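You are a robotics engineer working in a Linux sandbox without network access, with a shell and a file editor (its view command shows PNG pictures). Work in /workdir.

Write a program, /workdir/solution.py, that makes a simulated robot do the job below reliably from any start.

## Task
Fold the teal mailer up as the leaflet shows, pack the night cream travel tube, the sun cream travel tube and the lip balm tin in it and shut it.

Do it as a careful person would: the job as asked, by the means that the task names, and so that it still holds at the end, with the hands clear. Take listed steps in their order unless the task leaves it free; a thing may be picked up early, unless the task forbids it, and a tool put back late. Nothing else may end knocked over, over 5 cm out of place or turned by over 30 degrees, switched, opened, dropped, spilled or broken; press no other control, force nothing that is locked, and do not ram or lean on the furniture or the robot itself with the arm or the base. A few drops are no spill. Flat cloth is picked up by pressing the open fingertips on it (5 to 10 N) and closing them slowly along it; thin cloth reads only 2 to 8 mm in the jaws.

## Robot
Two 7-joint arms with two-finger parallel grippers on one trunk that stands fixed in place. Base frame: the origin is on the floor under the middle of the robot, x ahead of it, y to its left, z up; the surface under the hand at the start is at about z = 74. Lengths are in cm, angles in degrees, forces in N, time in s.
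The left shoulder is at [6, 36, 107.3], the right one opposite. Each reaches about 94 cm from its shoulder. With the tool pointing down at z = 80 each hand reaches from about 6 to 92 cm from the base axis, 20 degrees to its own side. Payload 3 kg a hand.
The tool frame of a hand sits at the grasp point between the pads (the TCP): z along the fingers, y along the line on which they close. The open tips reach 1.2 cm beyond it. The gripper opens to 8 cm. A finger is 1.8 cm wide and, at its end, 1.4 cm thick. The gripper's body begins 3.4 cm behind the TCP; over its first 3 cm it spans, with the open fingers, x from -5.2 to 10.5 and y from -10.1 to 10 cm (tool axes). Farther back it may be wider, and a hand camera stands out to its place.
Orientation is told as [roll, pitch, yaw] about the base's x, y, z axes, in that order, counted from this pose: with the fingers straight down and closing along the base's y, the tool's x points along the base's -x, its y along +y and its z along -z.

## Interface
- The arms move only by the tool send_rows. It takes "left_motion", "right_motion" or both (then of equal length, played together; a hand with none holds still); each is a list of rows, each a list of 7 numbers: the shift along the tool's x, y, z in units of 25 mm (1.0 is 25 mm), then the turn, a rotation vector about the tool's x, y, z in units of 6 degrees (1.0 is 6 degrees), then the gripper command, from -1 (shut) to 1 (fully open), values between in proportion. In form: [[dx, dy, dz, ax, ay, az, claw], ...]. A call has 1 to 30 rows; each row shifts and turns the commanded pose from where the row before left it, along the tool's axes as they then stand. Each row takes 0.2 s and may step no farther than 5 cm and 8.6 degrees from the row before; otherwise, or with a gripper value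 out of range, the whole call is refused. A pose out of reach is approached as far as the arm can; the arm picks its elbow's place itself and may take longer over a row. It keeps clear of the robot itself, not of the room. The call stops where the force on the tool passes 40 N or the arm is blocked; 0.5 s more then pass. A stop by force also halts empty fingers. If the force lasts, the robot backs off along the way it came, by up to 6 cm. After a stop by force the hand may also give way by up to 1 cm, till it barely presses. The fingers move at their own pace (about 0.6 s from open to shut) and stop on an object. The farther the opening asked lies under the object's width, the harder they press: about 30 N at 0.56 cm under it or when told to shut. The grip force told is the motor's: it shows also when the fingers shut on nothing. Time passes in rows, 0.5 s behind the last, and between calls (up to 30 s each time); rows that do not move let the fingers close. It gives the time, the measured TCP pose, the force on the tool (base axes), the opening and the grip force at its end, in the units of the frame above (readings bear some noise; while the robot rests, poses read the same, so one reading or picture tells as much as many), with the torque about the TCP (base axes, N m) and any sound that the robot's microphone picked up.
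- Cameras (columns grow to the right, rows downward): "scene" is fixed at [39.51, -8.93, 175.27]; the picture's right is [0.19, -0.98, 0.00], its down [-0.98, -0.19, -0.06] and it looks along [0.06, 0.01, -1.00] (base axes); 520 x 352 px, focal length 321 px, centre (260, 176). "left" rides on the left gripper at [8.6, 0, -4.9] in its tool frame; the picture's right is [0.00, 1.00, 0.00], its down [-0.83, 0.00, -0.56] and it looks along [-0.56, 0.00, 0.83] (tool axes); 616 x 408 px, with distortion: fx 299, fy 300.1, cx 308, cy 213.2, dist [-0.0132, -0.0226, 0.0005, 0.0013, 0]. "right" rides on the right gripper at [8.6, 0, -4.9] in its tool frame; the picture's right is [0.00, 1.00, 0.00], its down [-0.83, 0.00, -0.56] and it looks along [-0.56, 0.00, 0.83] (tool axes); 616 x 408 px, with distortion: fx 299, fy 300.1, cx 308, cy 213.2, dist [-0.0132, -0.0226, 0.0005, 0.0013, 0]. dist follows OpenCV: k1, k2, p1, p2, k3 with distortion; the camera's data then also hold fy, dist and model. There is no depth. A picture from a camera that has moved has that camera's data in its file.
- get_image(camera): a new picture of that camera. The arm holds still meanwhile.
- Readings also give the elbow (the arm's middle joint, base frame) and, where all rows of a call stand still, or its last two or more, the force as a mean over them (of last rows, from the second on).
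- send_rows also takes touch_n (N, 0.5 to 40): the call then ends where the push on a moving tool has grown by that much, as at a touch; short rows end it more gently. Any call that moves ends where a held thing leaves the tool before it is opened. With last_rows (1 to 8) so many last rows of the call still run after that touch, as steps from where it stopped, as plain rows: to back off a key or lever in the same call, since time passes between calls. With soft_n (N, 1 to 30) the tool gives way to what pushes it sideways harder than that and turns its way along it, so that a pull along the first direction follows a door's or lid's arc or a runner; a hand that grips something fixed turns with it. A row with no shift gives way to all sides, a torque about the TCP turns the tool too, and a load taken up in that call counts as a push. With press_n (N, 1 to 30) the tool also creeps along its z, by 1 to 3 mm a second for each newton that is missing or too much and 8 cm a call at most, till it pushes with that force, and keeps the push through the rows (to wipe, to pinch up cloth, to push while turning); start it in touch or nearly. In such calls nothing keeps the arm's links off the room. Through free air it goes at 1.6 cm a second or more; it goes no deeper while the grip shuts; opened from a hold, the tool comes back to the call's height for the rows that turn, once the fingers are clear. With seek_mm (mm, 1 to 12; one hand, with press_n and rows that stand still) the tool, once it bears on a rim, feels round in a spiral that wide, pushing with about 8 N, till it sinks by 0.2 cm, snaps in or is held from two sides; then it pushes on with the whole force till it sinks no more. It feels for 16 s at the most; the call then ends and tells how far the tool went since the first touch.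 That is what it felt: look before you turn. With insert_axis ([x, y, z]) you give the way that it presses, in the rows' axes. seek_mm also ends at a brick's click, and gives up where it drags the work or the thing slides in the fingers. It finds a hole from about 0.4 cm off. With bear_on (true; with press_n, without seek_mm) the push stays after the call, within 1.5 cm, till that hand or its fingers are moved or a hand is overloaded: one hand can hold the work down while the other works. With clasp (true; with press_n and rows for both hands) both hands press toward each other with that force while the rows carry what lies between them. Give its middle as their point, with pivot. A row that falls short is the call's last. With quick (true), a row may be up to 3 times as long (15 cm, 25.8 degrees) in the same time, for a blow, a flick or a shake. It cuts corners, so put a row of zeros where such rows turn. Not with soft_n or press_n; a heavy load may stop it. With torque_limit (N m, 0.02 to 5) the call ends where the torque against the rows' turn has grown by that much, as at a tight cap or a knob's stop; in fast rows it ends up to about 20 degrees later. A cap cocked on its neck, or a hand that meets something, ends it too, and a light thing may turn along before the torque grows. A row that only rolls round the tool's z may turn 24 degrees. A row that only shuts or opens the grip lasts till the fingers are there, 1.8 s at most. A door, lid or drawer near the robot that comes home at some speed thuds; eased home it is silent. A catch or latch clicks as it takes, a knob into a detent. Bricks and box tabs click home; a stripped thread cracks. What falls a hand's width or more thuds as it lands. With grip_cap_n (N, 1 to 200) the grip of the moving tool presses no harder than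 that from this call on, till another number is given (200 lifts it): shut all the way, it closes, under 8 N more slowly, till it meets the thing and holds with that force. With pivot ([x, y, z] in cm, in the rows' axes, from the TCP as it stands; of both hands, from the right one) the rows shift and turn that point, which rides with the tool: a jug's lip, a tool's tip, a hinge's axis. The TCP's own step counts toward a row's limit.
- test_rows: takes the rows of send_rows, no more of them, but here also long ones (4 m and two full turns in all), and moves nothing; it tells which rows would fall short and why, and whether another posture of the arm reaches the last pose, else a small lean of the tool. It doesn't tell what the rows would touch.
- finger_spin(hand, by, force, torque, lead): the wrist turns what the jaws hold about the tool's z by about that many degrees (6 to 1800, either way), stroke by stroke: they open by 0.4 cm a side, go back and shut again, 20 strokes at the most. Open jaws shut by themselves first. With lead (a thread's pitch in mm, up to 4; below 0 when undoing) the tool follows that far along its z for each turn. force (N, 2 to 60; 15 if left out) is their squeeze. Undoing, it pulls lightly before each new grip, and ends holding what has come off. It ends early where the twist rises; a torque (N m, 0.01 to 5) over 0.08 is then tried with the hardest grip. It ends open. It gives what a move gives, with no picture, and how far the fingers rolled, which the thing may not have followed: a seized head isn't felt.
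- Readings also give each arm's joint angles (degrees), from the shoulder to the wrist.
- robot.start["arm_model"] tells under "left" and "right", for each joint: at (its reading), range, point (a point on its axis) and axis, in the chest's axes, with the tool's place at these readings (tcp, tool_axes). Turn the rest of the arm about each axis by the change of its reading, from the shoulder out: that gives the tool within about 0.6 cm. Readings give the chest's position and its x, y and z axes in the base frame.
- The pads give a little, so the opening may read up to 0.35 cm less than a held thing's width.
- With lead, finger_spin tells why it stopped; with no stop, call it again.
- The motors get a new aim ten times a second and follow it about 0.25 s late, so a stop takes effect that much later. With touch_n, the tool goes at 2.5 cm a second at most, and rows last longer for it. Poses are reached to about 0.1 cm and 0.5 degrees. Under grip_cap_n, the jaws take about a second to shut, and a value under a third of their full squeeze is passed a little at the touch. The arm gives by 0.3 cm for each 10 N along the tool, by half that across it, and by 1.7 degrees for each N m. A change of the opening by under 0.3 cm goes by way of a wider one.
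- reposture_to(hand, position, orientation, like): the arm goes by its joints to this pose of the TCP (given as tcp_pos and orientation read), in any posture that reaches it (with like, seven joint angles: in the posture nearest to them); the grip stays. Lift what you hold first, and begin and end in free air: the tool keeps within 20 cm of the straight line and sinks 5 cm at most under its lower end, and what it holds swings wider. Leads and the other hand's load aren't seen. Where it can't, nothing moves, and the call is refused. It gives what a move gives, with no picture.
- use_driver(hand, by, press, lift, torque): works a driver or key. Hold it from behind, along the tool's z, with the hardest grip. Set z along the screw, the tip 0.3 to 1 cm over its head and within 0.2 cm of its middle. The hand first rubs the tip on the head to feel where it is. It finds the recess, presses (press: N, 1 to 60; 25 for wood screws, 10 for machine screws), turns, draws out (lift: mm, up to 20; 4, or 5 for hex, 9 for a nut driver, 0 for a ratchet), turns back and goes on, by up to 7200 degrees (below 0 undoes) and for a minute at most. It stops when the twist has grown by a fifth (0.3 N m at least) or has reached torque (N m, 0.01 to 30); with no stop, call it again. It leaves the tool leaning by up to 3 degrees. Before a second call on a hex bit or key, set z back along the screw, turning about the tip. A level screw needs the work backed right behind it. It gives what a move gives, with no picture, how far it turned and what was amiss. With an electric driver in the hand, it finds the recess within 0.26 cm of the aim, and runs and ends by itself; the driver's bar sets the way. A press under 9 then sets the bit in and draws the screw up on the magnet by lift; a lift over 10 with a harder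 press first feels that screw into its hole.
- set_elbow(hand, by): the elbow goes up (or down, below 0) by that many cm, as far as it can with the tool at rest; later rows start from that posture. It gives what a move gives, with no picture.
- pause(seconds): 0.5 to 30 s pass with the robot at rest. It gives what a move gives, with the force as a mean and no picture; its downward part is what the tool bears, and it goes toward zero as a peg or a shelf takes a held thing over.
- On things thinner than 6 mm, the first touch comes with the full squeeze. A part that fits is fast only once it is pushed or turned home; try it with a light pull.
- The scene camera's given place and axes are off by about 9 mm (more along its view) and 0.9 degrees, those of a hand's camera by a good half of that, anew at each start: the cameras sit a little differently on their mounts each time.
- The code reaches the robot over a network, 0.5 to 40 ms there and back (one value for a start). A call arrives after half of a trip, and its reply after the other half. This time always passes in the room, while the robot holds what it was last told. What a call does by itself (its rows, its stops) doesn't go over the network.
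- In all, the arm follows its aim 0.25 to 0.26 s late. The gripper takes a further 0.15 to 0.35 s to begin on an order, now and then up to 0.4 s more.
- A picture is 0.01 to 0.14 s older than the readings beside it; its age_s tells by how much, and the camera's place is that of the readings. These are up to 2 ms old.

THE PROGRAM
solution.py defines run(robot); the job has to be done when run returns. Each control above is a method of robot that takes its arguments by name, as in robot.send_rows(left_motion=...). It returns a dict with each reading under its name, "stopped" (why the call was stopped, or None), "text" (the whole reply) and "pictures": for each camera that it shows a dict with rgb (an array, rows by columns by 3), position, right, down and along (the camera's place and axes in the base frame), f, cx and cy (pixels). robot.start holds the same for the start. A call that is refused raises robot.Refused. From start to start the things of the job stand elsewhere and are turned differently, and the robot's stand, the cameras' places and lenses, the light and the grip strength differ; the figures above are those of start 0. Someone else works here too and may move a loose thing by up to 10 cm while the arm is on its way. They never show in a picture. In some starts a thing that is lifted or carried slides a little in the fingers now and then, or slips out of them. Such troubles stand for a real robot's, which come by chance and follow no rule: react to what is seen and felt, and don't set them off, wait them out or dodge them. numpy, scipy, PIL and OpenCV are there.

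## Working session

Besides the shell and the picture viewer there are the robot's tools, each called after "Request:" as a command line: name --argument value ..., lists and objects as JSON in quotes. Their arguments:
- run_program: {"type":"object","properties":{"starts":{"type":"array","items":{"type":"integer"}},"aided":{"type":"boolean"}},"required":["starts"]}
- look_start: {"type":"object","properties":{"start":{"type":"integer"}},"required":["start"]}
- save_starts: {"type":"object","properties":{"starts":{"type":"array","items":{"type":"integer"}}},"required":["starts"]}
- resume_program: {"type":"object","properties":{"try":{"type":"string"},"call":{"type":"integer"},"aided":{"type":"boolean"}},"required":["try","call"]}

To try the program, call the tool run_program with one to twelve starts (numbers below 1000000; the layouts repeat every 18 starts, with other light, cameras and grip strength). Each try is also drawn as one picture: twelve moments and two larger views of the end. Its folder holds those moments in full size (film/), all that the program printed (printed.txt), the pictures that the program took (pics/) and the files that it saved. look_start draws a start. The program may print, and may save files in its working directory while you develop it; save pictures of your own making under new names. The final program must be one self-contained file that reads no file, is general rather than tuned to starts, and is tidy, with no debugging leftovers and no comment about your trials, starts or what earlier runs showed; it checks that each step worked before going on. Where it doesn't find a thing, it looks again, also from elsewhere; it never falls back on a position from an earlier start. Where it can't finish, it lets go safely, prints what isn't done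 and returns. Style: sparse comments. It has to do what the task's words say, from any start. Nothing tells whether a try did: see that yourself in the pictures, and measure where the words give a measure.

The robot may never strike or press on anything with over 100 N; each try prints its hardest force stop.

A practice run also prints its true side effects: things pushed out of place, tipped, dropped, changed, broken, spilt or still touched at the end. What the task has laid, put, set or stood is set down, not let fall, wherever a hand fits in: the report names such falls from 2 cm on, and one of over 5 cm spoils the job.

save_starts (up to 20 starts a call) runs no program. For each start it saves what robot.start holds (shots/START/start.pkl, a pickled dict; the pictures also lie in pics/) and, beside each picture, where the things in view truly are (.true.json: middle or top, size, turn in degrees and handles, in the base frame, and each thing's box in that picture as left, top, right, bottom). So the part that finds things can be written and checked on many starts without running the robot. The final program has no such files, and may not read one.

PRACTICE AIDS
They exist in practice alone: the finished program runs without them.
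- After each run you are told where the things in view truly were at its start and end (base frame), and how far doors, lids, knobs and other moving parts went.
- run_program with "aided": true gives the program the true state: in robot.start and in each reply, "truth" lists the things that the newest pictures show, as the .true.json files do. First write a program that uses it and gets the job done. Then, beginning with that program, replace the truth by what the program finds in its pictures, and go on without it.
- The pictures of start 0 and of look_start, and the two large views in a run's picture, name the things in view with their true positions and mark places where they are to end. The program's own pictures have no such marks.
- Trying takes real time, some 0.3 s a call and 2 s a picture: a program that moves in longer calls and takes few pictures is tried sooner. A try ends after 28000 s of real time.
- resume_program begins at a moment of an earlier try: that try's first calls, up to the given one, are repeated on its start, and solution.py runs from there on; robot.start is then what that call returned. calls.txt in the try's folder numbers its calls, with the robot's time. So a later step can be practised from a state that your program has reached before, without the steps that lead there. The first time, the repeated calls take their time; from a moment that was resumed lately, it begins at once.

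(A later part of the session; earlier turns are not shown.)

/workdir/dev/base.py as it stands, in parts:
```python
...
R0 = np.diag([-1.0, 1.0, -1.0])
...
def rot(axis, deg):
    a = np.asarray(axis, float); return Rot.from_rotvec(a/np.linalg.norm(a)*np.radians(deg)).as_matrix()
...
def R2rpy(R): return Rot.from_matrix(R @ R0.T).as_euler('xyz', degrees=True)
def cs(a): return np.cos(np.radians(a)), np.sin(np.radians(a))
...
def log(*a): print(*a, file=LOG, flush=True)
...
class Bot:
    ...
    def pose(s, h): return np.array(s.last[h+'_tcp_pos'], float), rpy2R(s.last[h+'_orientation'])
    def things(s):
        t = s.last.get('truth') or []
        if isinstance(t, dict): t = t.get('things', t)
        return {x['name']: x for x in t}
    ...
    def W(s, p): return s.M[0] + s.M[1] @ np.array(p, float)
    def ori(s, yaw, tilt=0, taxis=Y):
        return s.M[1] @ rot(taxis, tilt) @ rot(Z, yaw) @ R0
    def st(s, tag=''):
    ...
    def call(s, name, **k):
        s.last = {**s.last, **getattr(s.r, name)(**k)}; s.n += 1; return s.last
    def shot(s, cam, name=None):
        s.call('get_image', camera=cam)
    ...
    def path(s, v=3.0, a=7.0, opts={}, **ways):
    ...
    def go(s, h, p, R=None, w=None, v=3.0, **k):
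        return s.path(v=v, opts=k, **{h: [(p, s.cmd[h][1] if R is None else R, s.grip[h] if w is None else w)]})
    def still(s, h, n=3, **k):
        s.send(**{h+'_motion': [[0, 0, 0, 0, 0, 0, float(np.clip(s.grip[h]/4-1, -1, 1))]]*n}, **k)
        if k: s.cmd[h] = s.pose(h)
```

```bash
cd /workdir; dev/l 500 | sed 's/ w[0-9.]*//g'; dev/m
```

```text
/workdir/runs/011_start12/
[0]  t=8.4 l:[0.07 3.7  1.52] f[-3.2  1.1 14.1] r:[ -0.11 -12.6    1.32] f[-0.8 -0.  -0.2] M[55.6, -6.2, 74.1],-40,0 
[2] pressed t=11.5 l:[0.09 3.75 1.52] f[-3.6  1.4 16.9] r:[ -0.04 -11.99   1.39] f[ 1.5 -8.5  1.1] M[55.6, -6.2, 74.1],-40,0 
[3] handed t=13.9 l:[0.14 3.91 1.49] f[-2.2  3.6 14.9] r:[ -0.19 -11.84   1.78] f[-0.8 -6.5 -1.9] M[55.8, -6.1, 74.2],-40,0 F=7
[5] 24 t=15.8 l:[0.15 3.95 1.61] f[-1.5  4.  15.5] r:[ -0.11 -11.62   2.62] f[ 0.6 -6.3 -1.2] M[55.8, -6.0, 74.4],-40,2 F=13 B=2
[7] a30 t=17.2 l:[0.16 3.97 1.66] f[ 0.2  5.7 14.8] r:[ -0.05 -11.49   3.15] f[-1.4 -9.1 -2.3] M[55.8, -6.0, 74.5],-40,3 F=15 B=3
[8] a35 t=18.5 l:[0.16 4.   1.69] f[ 0.4  6.6 14.8] r:[  0.03 -11.33   3.58] f[-1.5 -8.7 -2.6] M[55.9, -6.0, 74.5],-40,4 F=18 B=4
[9] a40 t=20.0 l:[0.16 4.   1.63] f[ 0.4  5.9 14.5] r:[  0.01 -11.06   3.96] f[-0.2 -8.2 -1.2] M[55.9, -6.0, 74.4],-40,3 F=26 B=3
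[10] y t=22.7 l:[0.13 4.06 1.52] f[ 0.3  7.1 14.4] r:[  0.09 -10.13   4.34] f[  2.  -12.3   4.9] M[56.0, -5.8, 74.1],-40,0 F=41
[11] y t=24.8 l:[0.16 4.07 1.52] f[-2.   6.8 14.7] r:[ 0.05 -9.67  4.37] f[ -0.4 -15.7   9. ] M[56.3, -5.5, 74.1],-40,0 F=43
[12] y t=26.9 l:[0.2  4.06 1.52] f[ 0.   6.7 14.5] r:[ 0.06 -8.93  4.4 ] f[ -0.2 -12.    8.1] M[56.5, -5.3, 74.1],-40,0 F=49
[13] y t=29.0 l:[0.19 4.06 1.52] f[ 0.5  6.1 14.3] r:[ 0.07 -8.41  4.28] f[-0.3 -7.7  5.6] M[56.5, -5.3, 74.1],-40,0 F=56
[14] y t=31.1 l:[0.19 4.06 1.52] f[-0.3  7.4 14.5] r:[ 0.08 -7.77  4.5 ] f[-1.  -9.4  9.2] M[56.5, -5.3, 74.1],-40,0 F=64
[15] y t=33.3 l:[0.19 4.06 1.52] f[ 0.8  6.5 14.6] r:[ 0.06 -7.26  4.7 ] f[-2.2 -9.4 15.7] M[56.5, -5.3, 74.1],-40,0 F=70
[16] y t=35.4 l:[0.19 4.06 1.52] f[ 0.1  6.4 13.8] r:[ 0.06 -6.61  4.92] f[-4.  -7.9 17. ] M[56.5, -5.3, 74.1],-40,0 F=77
[18] y t=37.5 l:[0.2  4.06 1.52] f[-0.1  7.3 13.2] r:[ 0.06 -7.15  4.74] f[-1.6 -7.2 12.8] M[56.5, -5.3, 74.1],-40,0 F=71
[19] y t=39.6 l:[0.2  4.06 1.52] f[-1.3  7.5 14.7] r:[ 0.07 -7.67  4.52] f[-0.2 -7.4  8.3] M[56.5, -5.3, 74.1],-40,0 F=65
[20] y t=41.7 l:[0.2  4.06 1.52] f[-1.1  6.5 14.6] r:[ 0.03 -8.26  4.23] f[ 1.4 -2.3  0.4] M[56.5, -5.3, 74.1],-40,0 F=58
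[21] y t=43.8 l:[0.21 4.05 1.5 ] f[-0.5  6.  14.7] r:[ 0.   -8.67  4.28] f[-0.3 -1.3 -0.7] M[56.5, -5.3, 74.1],-40,0 F=53
[22] y t=46.5 l:[0.21 4.01 1.5 ] f[-0.7  5.5 15.3] r:[-0.05 -9.63  4.15] f[0.9 0.3 0.4] M[56.5, -5.3, 74.1],-40,0 F=40
[23] y t=49.0 l:[0.21 4.   1.5 ] f[ 0.2  5.2 14.7] r:[ -0.   -10.67   4.13] f[-0.9  0.8  1. ] M[56.5, -5.4, 74.1],-40,0 F=40
[24] y t=52.8 l:[0.21 3.99 1.5 ] f[-0.3  4.9 14.8] r:[  0.05 -12.6    4.15] f[0.4 0.8 0.4] M[56.5, -5.4, 74.1],-40,0 F=40
[25] 10 s t=63.3 l:[0.21 3.96 1.52] f[-0.9  4.8 15.1] r:[  0.05 -12.6    4.15] f[0.4 0.  0.6] M[56.4, -5.4, 74.1],-40,0 F=40
```

```bash
cd /workdir; cat > dev/t.py <<'EOF'
def run(robot):
    b = Bot(robot); b.show=['right']; b.st()
    b.grip={'left':7,'right':4}
    h='right'; M=b.M[1]
    F=lambda: b.things()['teal mailer front wall']['now']
    tip=np.array([-0.9,0,1.2])
    def P(a,r=4.3,gap=0.15,lean=20):
        R=b.ori(90,lean,X); c,s=cs(a)
        return b.W([0,-5.65-r*c-gap*s,0.15+r*s-gap*c])-R@tip,R
    b.path(v=1,right=[(b.W([0,-13,3]),b.ori(90,20,X))])
    for top in (77,90,105,120,135,150,165):
        a0=F()
        b.path(v=0.7,right=[P(a) for a in np.linspace(a0-8,top,8)]); b.st('top %d'%top)
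        b.still(h,6); b.st('   mean')
        b.path(v=0.7,right=[P(a) for a in np.linspace(top,top-20,3)]+[P(top-20)]*5); b.st('   -20')
        b.path(v=0.7,right=[P(a) for a in np.linspace(top-20,a0-10,5)]); b.st('   released')
    b.call('pause',seconds=20); b.st('20 s'); b.shot(h)
EOF
cat dev/base.py dev/t.py > solution.py
```

```text
(no output)
```

Request:
resume_program --try "011_start12" --call 26 --aided true

```text
start 12: the program ran to its end; ended at 138 s after 31 calls; force stops 3, the hardest at 40 N; side effects: gift box is still touched; picture: runs/012_start12/film.png
truly, at the start (base frame, cm): teal mailer middle [55.5, -6.1, 74.1], turned -40.0 degrees; night cream travel tube middle [56.7, 30.5, 74.8], turned -50.0 degrees; teal mailer inside top [55.8, -5.8, 74.3], turned -40.0 degrees; sun cream travel tube middle [59.4, -28.4, 74.8], turned -99.0 degrees; lip balm tin middle [58.0, -37.9, 74.9], turned -2.0 degrees; teal mailer left back ear middle [52.1, 7.6, 74.1], turned to 0.0 degrees (shut 90.0, open 0.0); teal mailer left lid wing middle [58.5, 13.2, 74.1], turned to 0.0 degrees (shut 90.0, open 0.0); teal mailer left inner wall middle [41.6, 5.6, 74.1], turned to 0.0 degrees (shut 90.0, open 0.0); teal mailer left wall top middle [43.9, 3.7, 74.1], turned to 0.0 degrees (shut 90.0, open 0.0); teal mailer right front ear middle [58.9, -19.9, 74.1], turned to -0.0 degrees (shut 90.0, open 0.0); teal mailer left outer wall middle [46.3, 1.7, 74.1], turned to -0.0 degrees (shut 90.0, open 0.0); teal mailer back wall middle [60.9, 0.3, 74.1], turned to -0.0 degrees (shut 90.0, open 0.0); teal mailer lid middle [66.3, 6.6, 74.1], turned to -0.0 degrees (shut 90.0, open 0.0); teal mailer left front ear middle [41.4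, -5.0, 74.1], turned to -0.0 degrees (shut 90.0, open 0.0); teal mailer front wall middle [50.1, -12.5, 74.1], turned to 0.0 degrees (shut 90.0, open 0.0); teal mailer tuck flap middle [71.3, 12.6, 74.1], turned to -0.0 degrees (shut 90.0, open 0.0)
truly, at the end (base frame, cm): teal mailer middle [57.9, -3.9, 74.1], turned -40.0 degrees; night cream travel tube middle [56.7, 30.5, 74.8], turned -50.0 degrees; teal mailer inside top [58.1, -3.6, 74.3], turned -40.0 degrees; sun cream travel tube middle [59.4, -28.4, 74.8], turned -99.0 degrees; teal mailer front wall middle [53.9, -8.6, 76.8], turned to 78.8 degrees (shut 90.0, open 0.0); teal mailer back wall middle [63.3, 2.5, 74.1], turned to 0.0 degrees (shut 90.0, open 0.0); teal mailer left outer wall middle [48.6, 3.9, 74.2], turned to 0.1 degrees (shut 90.0, open 0.0); teal mailer right outer wall middle [67.1, -11.7, 74.2], turned to 0.0 degrees (shut 90.0, open 0.0); teal mailer left front ear middle [45.1, -1.2, 76.7], turned to -1.2 degrees (shut 90.0, open 0.0); teal mailer right front ear middle [62.6, -16.0, 76.7], turned to -1.2 degrees (shut 90.0, open 0.0); teal mailer left back ear middle [54.4, 9.8, 74.2], turned to 0.1 degrees (shut 90.0, open 0.0); teal mailer right back ear middle [72.0, -5.0, 74.2], turned to 0.3 degrees (shut 90.0, open 0.0); teal mailer lid middle [68.6, 8.8, 74.2], turned to -0.0 degrees (shut 90.0, open 0.0); teal mailer left wall top middle [46.3, 5.9, 74.2], turned to -0.1 degrees (shut 90.0, open 0.0); teal mailer right wall top middle [69.5, -13.7, 74.2], turned to -0.0 degrees (shut 90.0, open 0.0); teal mailer left inner wall middle [43.9, 7.9, 74.2], turned to -0.1 degrees (shut 90.0, open 0.0)
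truly, parts that move: teal mailer left back ear turns from 90 (shut) to 0 (open) degrees: 0 at the start, 0 to 0.1 on the way, 0.1 at the end; teal mailer left lid wing turns from 90 (shut) to 0 (open) degrees: 0 at the start, 0 to 0 on the way, 0 at the end; teal mailer left inner wall turns from 90 (shut) to 0 (open) degrees: 0 at the start, -0.1 to 0 on the way, -0.1 at the end; teal mailer left wall top turns from 90 (shut) to 0 (open) degrees: 0 at the start, -0.1 to 0 on the way, -0.1 at the end; teal mailer right front ear turns from 90 (shut) to 0 (open) degrees: -0 at the start, -1.5 to -0 on the way, -1.2 at the end; teal mailer left outer wall turns from 90 (shut) to 0 (open) degrees: -0 at the start, -0 to 0.7 on the way, 0.1 at the end; teal mailer back wall turns from 90 (shut) to 0 (open) degrees: -0 at the start, -0 to 3.9 on the way, 0 at the end; teal mailer lid turns from 90 (shut) to 0 (open) degrees: -0 at the start, -0.1 to -0 on the way, -0 at the end
```

```bash
cd /workdir; dev/l 500 | sed 's/ w[0-9.]*//g'; dev/m
```

```text
/workdir/runs/012_start12/
[0]  t=49.0 r:[ -0.11 -11.57   4.12] f[-0.2 -0.6  0.4] M[56.3, -5.5, 74.1],-40,0 F=42 lo=1
[2] top 77 t=52.9 r:[ 0.05 -8.17  5.11] f[-0.3 -3.9 -0.7] M[56.2, -5.6, 74.1],-40,0 F=76 lo=1
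[3]    mean t=54.6 r:[ 0.05 -8.17  5.1 ] f[ 0.1 -4.  -0.6] M[56.2, -5.6, 74.1],-40,0 F=76 lo=1
[4]    -20 t=57.1 r:[ 0.09 -9.53  4.54] f[ 0.4 -1.2  0. ] M[56.2, -5.6, 74.1],-40,0 F=59 lo=1
[5]    released t=58.6 r:[  0.02 -10.82   3.11] f[-0.4 -0.5  0.8] M[56.2, -5.6, 74.1],-40,0 F=42 lo=1
[6] top 90 t=60.7 r:[ 0.07 -7.27  5.26] f[-0.  -3.5  0.2] M[56.2, -5.6, 74.1],-40,0 F=88 lo=1
[7]    mean t=62.4 r:[ 0.06 -7.27  5.26] f[ 0.8 -3.9  0.4] M[56.2, -5.6, 74.1],-40,0 F=88 lo=1
[8]    -20 t=64.9 r:[ 0.09 -8.66  4.94] f[ 0.8 -0.9 -0.9] M[56.2, -5.6, 74.1],-40,0 F=69 lo=1
[9]    released t=67.2 r:[  0.08 -10.66   3.09] f[ 0.2 -0.7  0.3] M[56.2, -5.6, 74.1],-40,0 F=47 lo=1
[10] top 105 t=70.8 r:[ 0.01 -6.18  5.23] f[ 1.  -3.7  0.8] M[56.2, -5.6, 74.1],-40,0 F=103 lo=1
[11]    mean t=72.5 r:[-0.01 -6.17  5.24] f[ 0.7 -3.7  0.1] M[56.2, -5.6, 74.1],-40,0 F=103 lo=1
[12]    -20 t=75.0 r:[ 0.08 -7.56  5.27] f[-0.2 -1.6 -0.6] M[56.2, -5.6, 74.1],-40,0 F=84 lo=1
[13]    released t=77.3 r:[ -0.01 -10.47   3.53] f[-0.1  0.6  0. ] M[56.2, -5.6, 74.1],-40,0 F=56 lo=1
[14] top 120 t=81.0 r:[ 0.01 -4.94  4.84] f[-0.2 -3.3  0.9] M[56.2, -5.6, 74.1],-40,0 F=120 lo=1
[15]    mean t=82.7 r:[ 0.01 -4.94  4.84] f[ 0.3 -3.6  1.3] M[56.2, -5.6, 74.1],-40,0 F=120 lo=1
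[16]    -20 t=85.2 r:[-0.01 -6.32  5.34] f[ 1.  -2.   0.8] M[56.2, -5.6, 74.1],-40,0 F=101 lo=1
[17]    released t=87.5 r:[ 0.05 -9.98  4.03] f[ 0.   0.3 -0.3] M[56.2, -5.6, 74.1],-40,0 F=66 lo=1
[18] top 135 t=91.2 r:[ 0.06 -4.11  4.17] f[ 1.8 -3.8  2. ] M[56.2, -5.6, 74.1],-40,0 F=134
[19]    mean t=93.0 r:[ 0.06 -4.11  4.17] f[ 2.1 -3.   1.5] M[56.2, -5.6, 74.1],-40,0 F=134
[20]    -20 t=95.5 r:[ 0.01 -5.2   4.99] f[-1.  -2.1  0. ] M[56.2, -5.6, 74.1],-40,0 F=116
[21]    released t=97.8 r:[ 0.03 -9.45  4.45] f[ 0.1 -0.7  1.2] M[56.2, -5.6, 74.1],-40,0 F=75
[22] top 150 t=101.6 r:[ 0.2  -3.69  4.27] f[-1.4 -1.9  3.5] M[56.4, -5.4, 74.1],-39,0 F=135 lfe=-2 rfe=-2 STOP:stopped in row 16 (right hand): the force on the tool passed its limit at 40 N (the readings are from after the stop) (hand on the other arm); the commanded pose is now the measured one
[23]    mean t=103.3 r:[ 0.2  -3.69  4.27] f[-0.3 -2.2  2.8] M[56.4, -5.4, 74.1],-39,0 F=135 lfe=-2 rfe=-2
[24]    -20 t=106.1 r:[-0.05 -4.27  4.33] f[ 0.6 -0.2  3.4] M[56.5, -5.3, 74.1],-40,0 F=127 lfe=-1 rfe=-1
[25]    released t=108.4 r:[ 0.03 -8.95  4.72] f[-0.3  0.1 -0.6] M[56.5, -5.3, 74.1],-40,0 F=79 lfe=-1 rfe=-1
[26] top 165 t=111.7 r:[ 0.08 -3.38  4.15] f[-0.7  0.2  3.3] M[57.0, -4.9, 74.1],-40,0 F=132 lfe=-1 rfe=-1 STOP:stopped in row 15 (right hand): the force on the tool passed its limit at 40 N (the readings are from after the stop) (hand on the other arm); the commanded pose is now the measured one
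[27]    mean t=113.4 r:[ 0.08 -3.39  4.15] f[ 0.2 -1.   3.5] M[57.0, -4.9, 74.1],-40,0 F=131 lfe=-1 rfe=-1
[28]    -20 t=114.7 r:[ 0.14 -3.03  4.12] f[-0.4 -0.5  1.9] M[57.5, -4.3, 74.1],-40,0 F=127 lfe=-1 rfe=-1 STOP:stopped in row 4 (right hand): the force on the tool passed its limit at 40 N (the readings are from after the stop) (hand on the other arm); the commanded pose is now the measured one
[29]    released t=118.0 r:[-0.12 -8.59  4.87] f[-1.   1.   0.7] M[57.9, -3.9, 74.1],-40,0 F=79 lfe=-1 rfe=-1
[30] 20 s t=138.5 r:[-0.11 -8.59  4.86] f[ 0.  -0.8  0.4] M[57.9, -3.9, 74.1],-40,0 F=79 lfe=-1 rfe=-1
```

```bash
cd /workdir
cat > dev/t.py <<'EOF'
def run(robot):
    b = Bot(robot); h='right'
    box=np.array([[x,y,z] for x in(-5.2,10.5) for y in(-10.2,10.2) for z in(-3.4,-7)]+[[x,y,1.25] for x in(-1,1) for y in (-1.5,1.5)]+[[x,y,-22] for x in(-6,6) for y in (-6,6)])
    base=np.array([58,-32,0.])
    b.path(left=[([45,45,105],R0,8)],right=[([58,-30,95],R0,0)])
    b.go('left',[50,30,100],rot(Z,-90)@rot(Y,-50)@R0)
    b.go(h,[55,2,100],R0); b.shot('left')
    b.go(h,[55,2,100],rot(Z,90)@R0); b.shot('left')
    b.go('left',[45,45,105],R0)
    b.go(h,[56,-5,95],R0)
    for ax,t in [(Y,0),(Y,8),(Y,20),(Y,-8),(Y,-20),(Y,-27),(Y,-35),(Y,-45),(Y,45),(Y,55),(Y,65),(Y,75),(X,8),(X,20),(X,28),(X,36),(X,50),(X,-20),(X,-28),(X,-36),(X,-50)]:
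        yaw=0 if (ax is Y and t<0) else 180 if ax is Y else (90 if t<0 else -90)
        if ax is Y and t>0: yaw=-70
        if ax is X: yaw=0 if t>0 else 170
        R=rot(Z,yaw)@rot(ax,t)@R0
        top=74.3-(box@R.T)[:,2].min()+0.6
        p=np.array([58,-3,top+6]); cy=R2rpy(b.cmd[h][1])[2]
        if abs(cy-yaw)>60: b.path(right=[(p,rot(Z,y)@R0) for y in np.linspace(cy,yaw,5)])
        b.path(right=[(p,R),([58,-3,top],R)])
        b.go(h,[58,-3,top-8],v=0.07,touch_n=2.5)
        p,Rm=b.pose(h); n=Rm.T@-Z
        log('n',np.round(n,3),'support %.2f'%(p[2]-74.3),'torque',b.last[h+'_ft_torque'],str(b.last['stopped'])[30:110])
        b.go(h,p+[0,0,6])
EOF
cat dev/base.py dev/t.py > solution.py
```

```text
(no output)
```

Request:
run_program --starts '[12]' --aided true

```text
start 12: the program ran to its end; ended at 187 s after 82 calls; force stops 0; side effects: none; picture: runs/013_start12/film.png
truly, at the start (base frame, cm): teal mailer middle [55.5, -6.1, 74.1], turned -40.0 degrees; night cream travel tube middle [56.7, 30.5, 74.8], turned -50.0 degrees; teal mailer inside top [55.8, -5.8, 74.3], turned -40.0 degrees; sun cream travel tube middle [59.4, -28.4, 74.8], turned -99.0 degrees; lip balm tin middle [58.0, -37.9, 74.9], turned -2.0 degrees; teal mailer left back ear middle [52.1, 7.6, 74.1], turned to 0.0 degrees (shut 90.0, open 0.0); teal mailer left lid wing middle [58.5, 13.2, 74.1], turned to 0.0 degrees (shut 90.0, open 0.0); teal mailer left inner wall middle [41.6, 5.6, 74.1], turned to 0.0 degrees (shut 90.0, open 0.0); teal mailer left wall top middle [43.9, 3.7, 74.1], turned to 0.0 degrees (shut 90.0, open 0.0); teal mailer right front ear middle [58.9, -19.9, 74.1], turned to -0.0 degrees (shut 90.0, open 0.0); teal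 mailer left outer wall middle [46.3, 1.7, 74.1], turned to -0.0 degrees (shut 90.0, open 0.0); teal mailer back wall middle [60.9, 0.3, 74.1], turned to -0.0 degrees (shut 90.0, open 0.0); teal mailer lid middle [66.3, 6.6, 74.1], turned to -0.0 degrees (shut 90.0, open 0.0); teal mailer left front ear middle [41.4, -5.0, 74.1], turned to -0.0 degrees (shut 90.0, open 0.0); teal mailer front wall middle [50.1, -12.5, 74.1], turned to 0.0 degrees (shut 90.0, open 0.0); teal mailer tuck flap middle [71.3, 12.6, 74.1], turned to -0.0 degrees (shut 90.0, open 0.0)
truly, at the end (base frame, cm): teal mailer middle [55.6, -6.1, 74.1], turned -40.0 degrees; night cream travel tube middle [56.7, 30.5, 74.8], turned -50.0 degrees; teal mailer inside top [55.8, -5.8, 74.3], turned -40.0 degrees; sun cream travel tube middle [59.4, -28.4, 74.8], turned -99.0 degrees; lip balm tin middle [58.0, -37.9, 74.9], turned -2.0 degrees; teal mailer back wall middle [61.0, 0.3, 74.2], turned to 0.0 degrees (shut 90.0, open 0.0); teal mailer left back ear middle [52.1, 7.6, 74.2], turned to 0.0 degrees (shut 90.0, open 0.0); teal mailer front wall middle [50.1, -12.5, 74.2], turned to 0.0 degrees (shut 90.0, open 0.0); teal mailer left outer wall middle [46.3, 1.7, 74.2], turned to 0.0 degrees (shut 90.0, open 0.0); teal mailer right back ear middle [69.7, -7.2, 74.2], turned to 0.0 degrees (shut 90.0, open 0.0); teal mailer lid middle [66.3, 6.6, 74.2], turned to -0.0 degrees (shut 90.0, open 0.0); teal mailer right outer wall middle [64.8, -13.9, 74.2], turned to 0.0 degrees (shut 90.0, open 0.0); teal mailer left wall top middle [43.9, 3.7, 74.2], turned to -0.0 degrees (shut 90.0, open 0.0); teal mailer right wall top middle [67.2, -15.9, 74.2], turned to -0.0 degrees (shut 90.0, open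 0.0); teal mailer left lid wing middle [58.6, 13.3, 74.2], turned to 0.0 degrees (shut 90.0, open 0.0); teal mailer left front ear middle [41.5, -5.0, 74.2], turned to 0.0 degrees (shut 90.0, open 0.0)
truly, parts that move: teal mailer left back ear turns from 90 (shut) to 0 (open) degrees: 0 at the start, 0 to 0 on the way, 0 at the end; teal mailer left lid wing turns from 90 (shut) to 0 (open) degrees: 0 at the start, 0 to 0 on the way, 0 at the end; teal mailer left inner wall turns from 90 (shut) to 0 (open) degrees: 0 at the start, 0 to 0 on the way, 0 at the end; teal mailer left wall top turns from 90 (shut) to 0 (open) degrees: 0 at the start, 0 to 0 on the way, -0 at the end; teal mailer right front ear turns from 90 (shut) to 0 (open) degrees: -0 at the start, -0 to -0 on the way, 0 at the end; teal mailer left outer wall turns from 90 (shut) to 0 (open) degrees: -0 at the start, -0 to -0 on the way, 0 at the end; teal mailer back wall turns from 90 (shut) to 0 (open) degrees: -0 at the start, -0 to -0 on the way, 0 at the end; teal mailer lid turns from 90 (shut) to 0 (open) degrees: -0 at the start, -0 to -0 on the way, -0 at the end
```

```bash
cd /workdir; dev/l 500 | sed 's/ w[0-9.]*//g'; dev/m
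```

```text
/workdir/runs/013_start12/
n [ 0. -0.  1.] support 1.24 torque [0.02, -0.04, 0.01] : the force on the tool changed by as much asas asked; the commanded pose now 
n [-0.14 -0.    0.99] support 1.34 torque [0.01, 0.03, -0.04] : the force on the tool changed by as much asas asked; the commanded pose now 
n [-0.34 -0.    0.94] support 1.47 torque [-0.02, 0.03, 0.01] : the force on the tool changed by as much asas asked; the commanded pose now 
n [ 0.13 -0.    0.99] support 1.35 torque [-0.01, 0.03, 0.0] : the force on the tool changed by as much asas asked; the commanded pose now 
n [0.34 0.01 0.94] support 1.46 torque [-0.02, 0.0, 0.03] : the force on the tool changed by as much asas asked; the commanded pose now 
n [0.45 0.   0.89] support 1.51 torque [0.05, 0.04, -0.01] : the force on the tool changed by as much asas asked; the commanded pose now 
n [ 0.58 -0.    0.82] support 1.54 torque [-0.03, -0.02, 0.01]  the force on the tool changed by as much asas asked; the commanded pose now l
n [0.7  0.   0.71] support 3.19 torque [0.02, 0.06, 0.08]  the force on the tool changed by as much asas asked; the commanded pose now l
n [-0.71 -0.01  0.71] support 1.51 torque [-0.01, 0.0, 0.01] : the force on the tool changed by as much asas asked; the commanded pose now 
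n [-0.82  0.    0.57] support 1.67 torque [-0.09, -0.05, -0.02] : the force on the tool changed by as much asas asked; the commanded pose now 
n [-0.9   0.    0.43] support 2.78 torque [-0.07, -0.03, -0.04] : the force on the tool changed by as much asas asked; the commanded pose now 
n [-0.97  0.    0.25] support 3.87 torque [-0.03, -0.03, 0.01] : the force on the tool changed by as much asas asked; the commanded pose now 
n [ 0.   -0.14  0.99] support 1.40 torque [0.01, -0.01, 0.02] : the force on the tool changed by as much asas asked; the commanded pose now 
n [-0.   -0.34  0.94] support 1.60 torque [0.01, 0.04, 0.03] : the force on the tool changed by as much asas asked; the commanded pose now 
n [ 0.   -0.47  0.89] support 1.69 torque [0.01, -0.01, 0.01] : the force on the tool changed by as much asas asked; the commanded pose now 
n [ 0.   -0.59  0.81] support 2.67 torque [-0.11, -0.05, -0.01] : the force on the tool changed by as much asas asked; the commanded pose now 
n [-0.   -0.77  0.64] support 4.97 torque [-0.01, -0.04, 0.03] : the force on the tool changed by as much asas asked; the commanded pose now 
n [0.   0.34 0.94] support 1.62 torque [-0.01, 0.02, -0.02] : the force on the tool changed by as much asas asked; the commanded pose now 
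n [0.   0.47 0.88] support 1.69 torque [0.0, 0.0, -0.01] : the force on the tool changed by as much asas asked; the commanded pose now 
n [-0.    0.59  0.81] support 2.66 torque [-0.08, 0.04, -0.05] : the force on the tool changed by as much asas asked; the commanded pose now 
n [0.   0.77 0.64] support 4.97 torque [-0.02, 0.01, 0.02] : the force on the tool changed by as much asas asked; the commanded pose now 
```

View /workdir/pics/m.png

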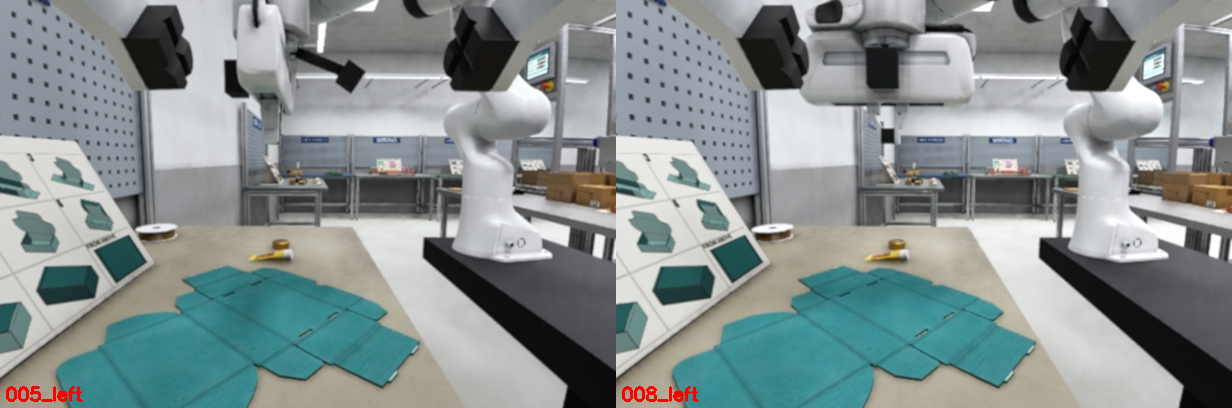

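```bash
cd /workdir; ls; cat dev/base.py; cat dev/l dev/m
```

```text
dev
pics
runs
shots
solution.py
start0
import numpy as np, cv2, time
from scipy.spatial.transform import Rotation as Rot
np.set_printoptions(precision=2, suppress=True, linewidth=200)
R0 = np.diag([-1.0, 1.0, -1.0])
X, Y, Z = np.eye(3)
def rot(axis, deg):
    a = np.asarray(axis, float); return Rot.from_rotvec(a/np.linalg.norm(a)*np.radians(deg)).as_matrix()
def rpy2R(o): return Rot.from_euler('xyz', o, degrees=True).as_matrix() @ R0
def R2rpy(R): return Rot.from_matrix(R @ R0.T).as_euler('xyz', degrees=True)
def cs(a): return np.cos(np.radians(a)), np.sin(np.radians(a))
LOG = open('log.txt', 'w')
def log(*a): print(*a, file=LOG, flush=True)
SHORT = {'front wall':'F','back wall':'B','lid':'L','tuck flap':'T','left front ear':'lfe','right front ear':'rfe','left back ear':'lbe','right back ear':'rbe',
 'left outer wall':'lo','left wall top':'lt','left inner wall':'li','right outer wall':'ro','right wall top':'rt','right inner wall':'ri','left lid wing':'lw','right lid wing':'rw'}

class Bot:
    def __init__(s, robot):
        s.r = robot; s.last = robot.start; s.grip = {}; s.n = 0; s.M = None
        for h in ('left', 'right'): s.grip[h] = s.last[h+'_gripper_width']
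        s.truth(); s.cmd = {h: s.pose(h) for h in ('left', 'right')}
    def pose(s, h): return np.array(s.last[h+'_tcp_pos'], float), rpy2R(s.last[h+'_orientation'])
    def things(s):
        t = s.last.get('truth') or []
        if isinstance(t, dict): t = t.get('things', t)
        return {x['name']: x for x in t}
    def truth(s):
        t = s.things()
        if 'teal mailer' in t:
            m = t['teal mailer']; s.M = np.array([*m['centre'][:2], 74.0]), rot(Z, m['yaw']); s.m = m
    def W(s, p): return s.M[0] + s.M[1] @ np.array(p, float)
    def ori(s, yaw, tilt=0, taxis=Y):
        return s.M[1] @ rot(taxis, tilt) @ rot(Z, yaw) @ R0
    def st(s, tag=''):
        t = s.things(); out = f"[{s.n}] {tag} t={s.last['time_s']}"
        for h in getattr(s,'show',('left', 'right')):
            p = s.M[1].T @ (s.pose(h)[0]-s.M[0]); f = s.M[1].T @ np.array(s.last[h+'_ft_force'])
            out += f" {h[0]}:{p} f{np.round(f,1)} w{s.last[h+'_gripper_width']}"
        if 'teal mailer' in t: m = t['teal mailer']; out += f" M{m['centre']},{m['yaw']:.0f},{m['tilt']}"
        out += ' ' + ' '.join(f"{v}={t['teal mailer '+k]['now']:.0f}" for k, v in SHORT.items() if 'teal mailer '+k in t and abs(t['teal mailer '+k]['now']) > 0.5)
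        if s.last.get('stopped'): out += ' STOP:' + str(s.last['stopped'])
        for l in s.last['text'].split('\n'):
            if not l.startswith(('left_', 'right_', 'time_s', 'chest')) and 'joints allow' not in l and not l.startswith(('stopped','taken','stops so')): out += ' | ' + l[:400]
        log(out)
    def send(s, **k):
        return s.call('send_rows', **k)
    def call(s, name, **k):
        s.last = {**s.last, **getattr(s.r, name)(**k)}; s.n += 1; return s.last
    def shot(s, cam, name=None):
        s.call('get_image', camera=cam)
    def mk(s, start, pts):
        out = []; pp, Rp = start
        for p, R, w in pts:
            out.append([float(x) for x in [*(Rp.T@(p-pp)/2.5), *(np.degrees(Rot.from_matrix(Rp.T@R).as_rotvec())/6), np.clip(w/4-1, -1, 1)]])
            pp, Rp = p, R
        return out
    def path(s, v=3.0, a=7.0, opts={}, **ways):
        cur = {h: (*s.cmd[h], s.grip[h]) for h in ways}; pts = {h: [] for h in ways}
        for i in range(len(next(iter(ways.values())))):
            nxt = {}
            for h in ways:
                w = ways[h][i]; nxt[h] = (np.array(w[0], float), w[1], w[2] if len(w) > 2 else cur[h][2])
            n = int(max(max(1, np.ceil(np.linalg.norm(nxt[h][0]-cur[h][0])/v), np.ceil(np.degrees(Rot.from_matrix(cur[h][1].T@nxt[h][1]).magnitude())/a)) for h in ways))
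            for h in ways:
                rv = Rot.from_matrix(cur[h][1].T@nxt[h][1]).as_rotvec()
                for j in range(1, n+1):
                    pts[h].append((cur[h][0]+(nxt[h][0]-cur[h][0])*j/n, cur[h][1]@Rot.from_rotvec(rv*j/n).as_matrix(), nxt[h][2]))
            cur = nxt
        N = len(next(iter(pts.values())))
        for i in range(0, N, 30):
            s.send(**{h+'_motion': s.mk(s.cmd[h], pts[h][i:i+30]) for h in ways}, **opts)
            for h in ways:
                s.cmd[h] = pts[h][i:i+30][-1][:2]
                if s.last['stopped'] or 'press_n' in opts or 'soft_n' in opts or 'out of reach' in s.last['text']: s.cmd[h] = s.pose(h)
            if s.last['stopped']: break
        for h in ways: s.grip[h] = cur[h][2]
        return s.last
    def go(s, h, p, R=None, w=None, v=3.0, **k):
        return s.path(v=v, opts=k, **{h: [(p, s.cmd[h][1] if R is None else R, s.grip[h] if w is None else w)]})
    def still(s, h, n=3, **k):
        s.send(**{h+'_motion': [[0, 0, 0, 0, 0, 0, float(np.clip(s.grip[h]/4-1, -1, 1))]]*n}, **k)
        if k: s.cmd[h] = s.pose(h)
#!/bin/bash
d=$(ls -dt /workdir/runs/*/ | head -1); echo $d; cat $d/log.txt | cut -c1-${1:-330}
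#!/usr/bin/env python3
import sys,glob,os,cv2,numpy as np
a=sys.argv[1:]
d=sorted(glob.glob('/workdir/runs/*/'),key=os.path.getmtime)[-1]
if a and a[0].startswith('r='): d=sorted(glob.glob('/workdir/runs/'+a.pop(0)[2:]+'*/'))[-1]
fs=sorted(glob.glob(d+'pics/*.png'))
fs=[f for f in fs if not os.path.basename(f).startswith('000')]
if a and a[0].startswith('c='): c=a.pop(0)[2:]; fs=[f for f in fs if c in os.path.basename(f)]
if a and a[0].startswith('f='): d2=a.pop(0)[2:]; fs=sorted(glob.glob(d+d2))
if a: fs=eval('fs['+a[0]+']') if ':' in a[0] else [fs[int(i)] for i in a[0].split(',')]
ims=[]
for f in fs:
    im=cv2.imread(f)
    if 'scene' not in f and '/pics/' in f: im=im[::-1,::-1]
    im=cv2.resize(im,(616,408)); cv2.putText(im,os.path.basename(f)[:-4],(5,400),0,.6,(0,0,255),2); ims.append(im)
n=len(ims); c=1 if n==1 else 2 if n in(2,4) else 3 if n<=9 else 4
while len(ims)%c: ims.append(np.zeros_like(ims[0]))
o=np.vstack([np.hstack(ims[i:i+c]) for i in range(0,len(ims),c)])
W=int(a[1]) if len(a)>1 else 1400
if o.shape[1]>W: o=cv2.resize(o,None,fx=W/o.shape[1],fy=W/o.shape[1],interpolation=cv2.INTER_AREA)
cv2.imwrite('/workdir/pics/m.png',o)
```

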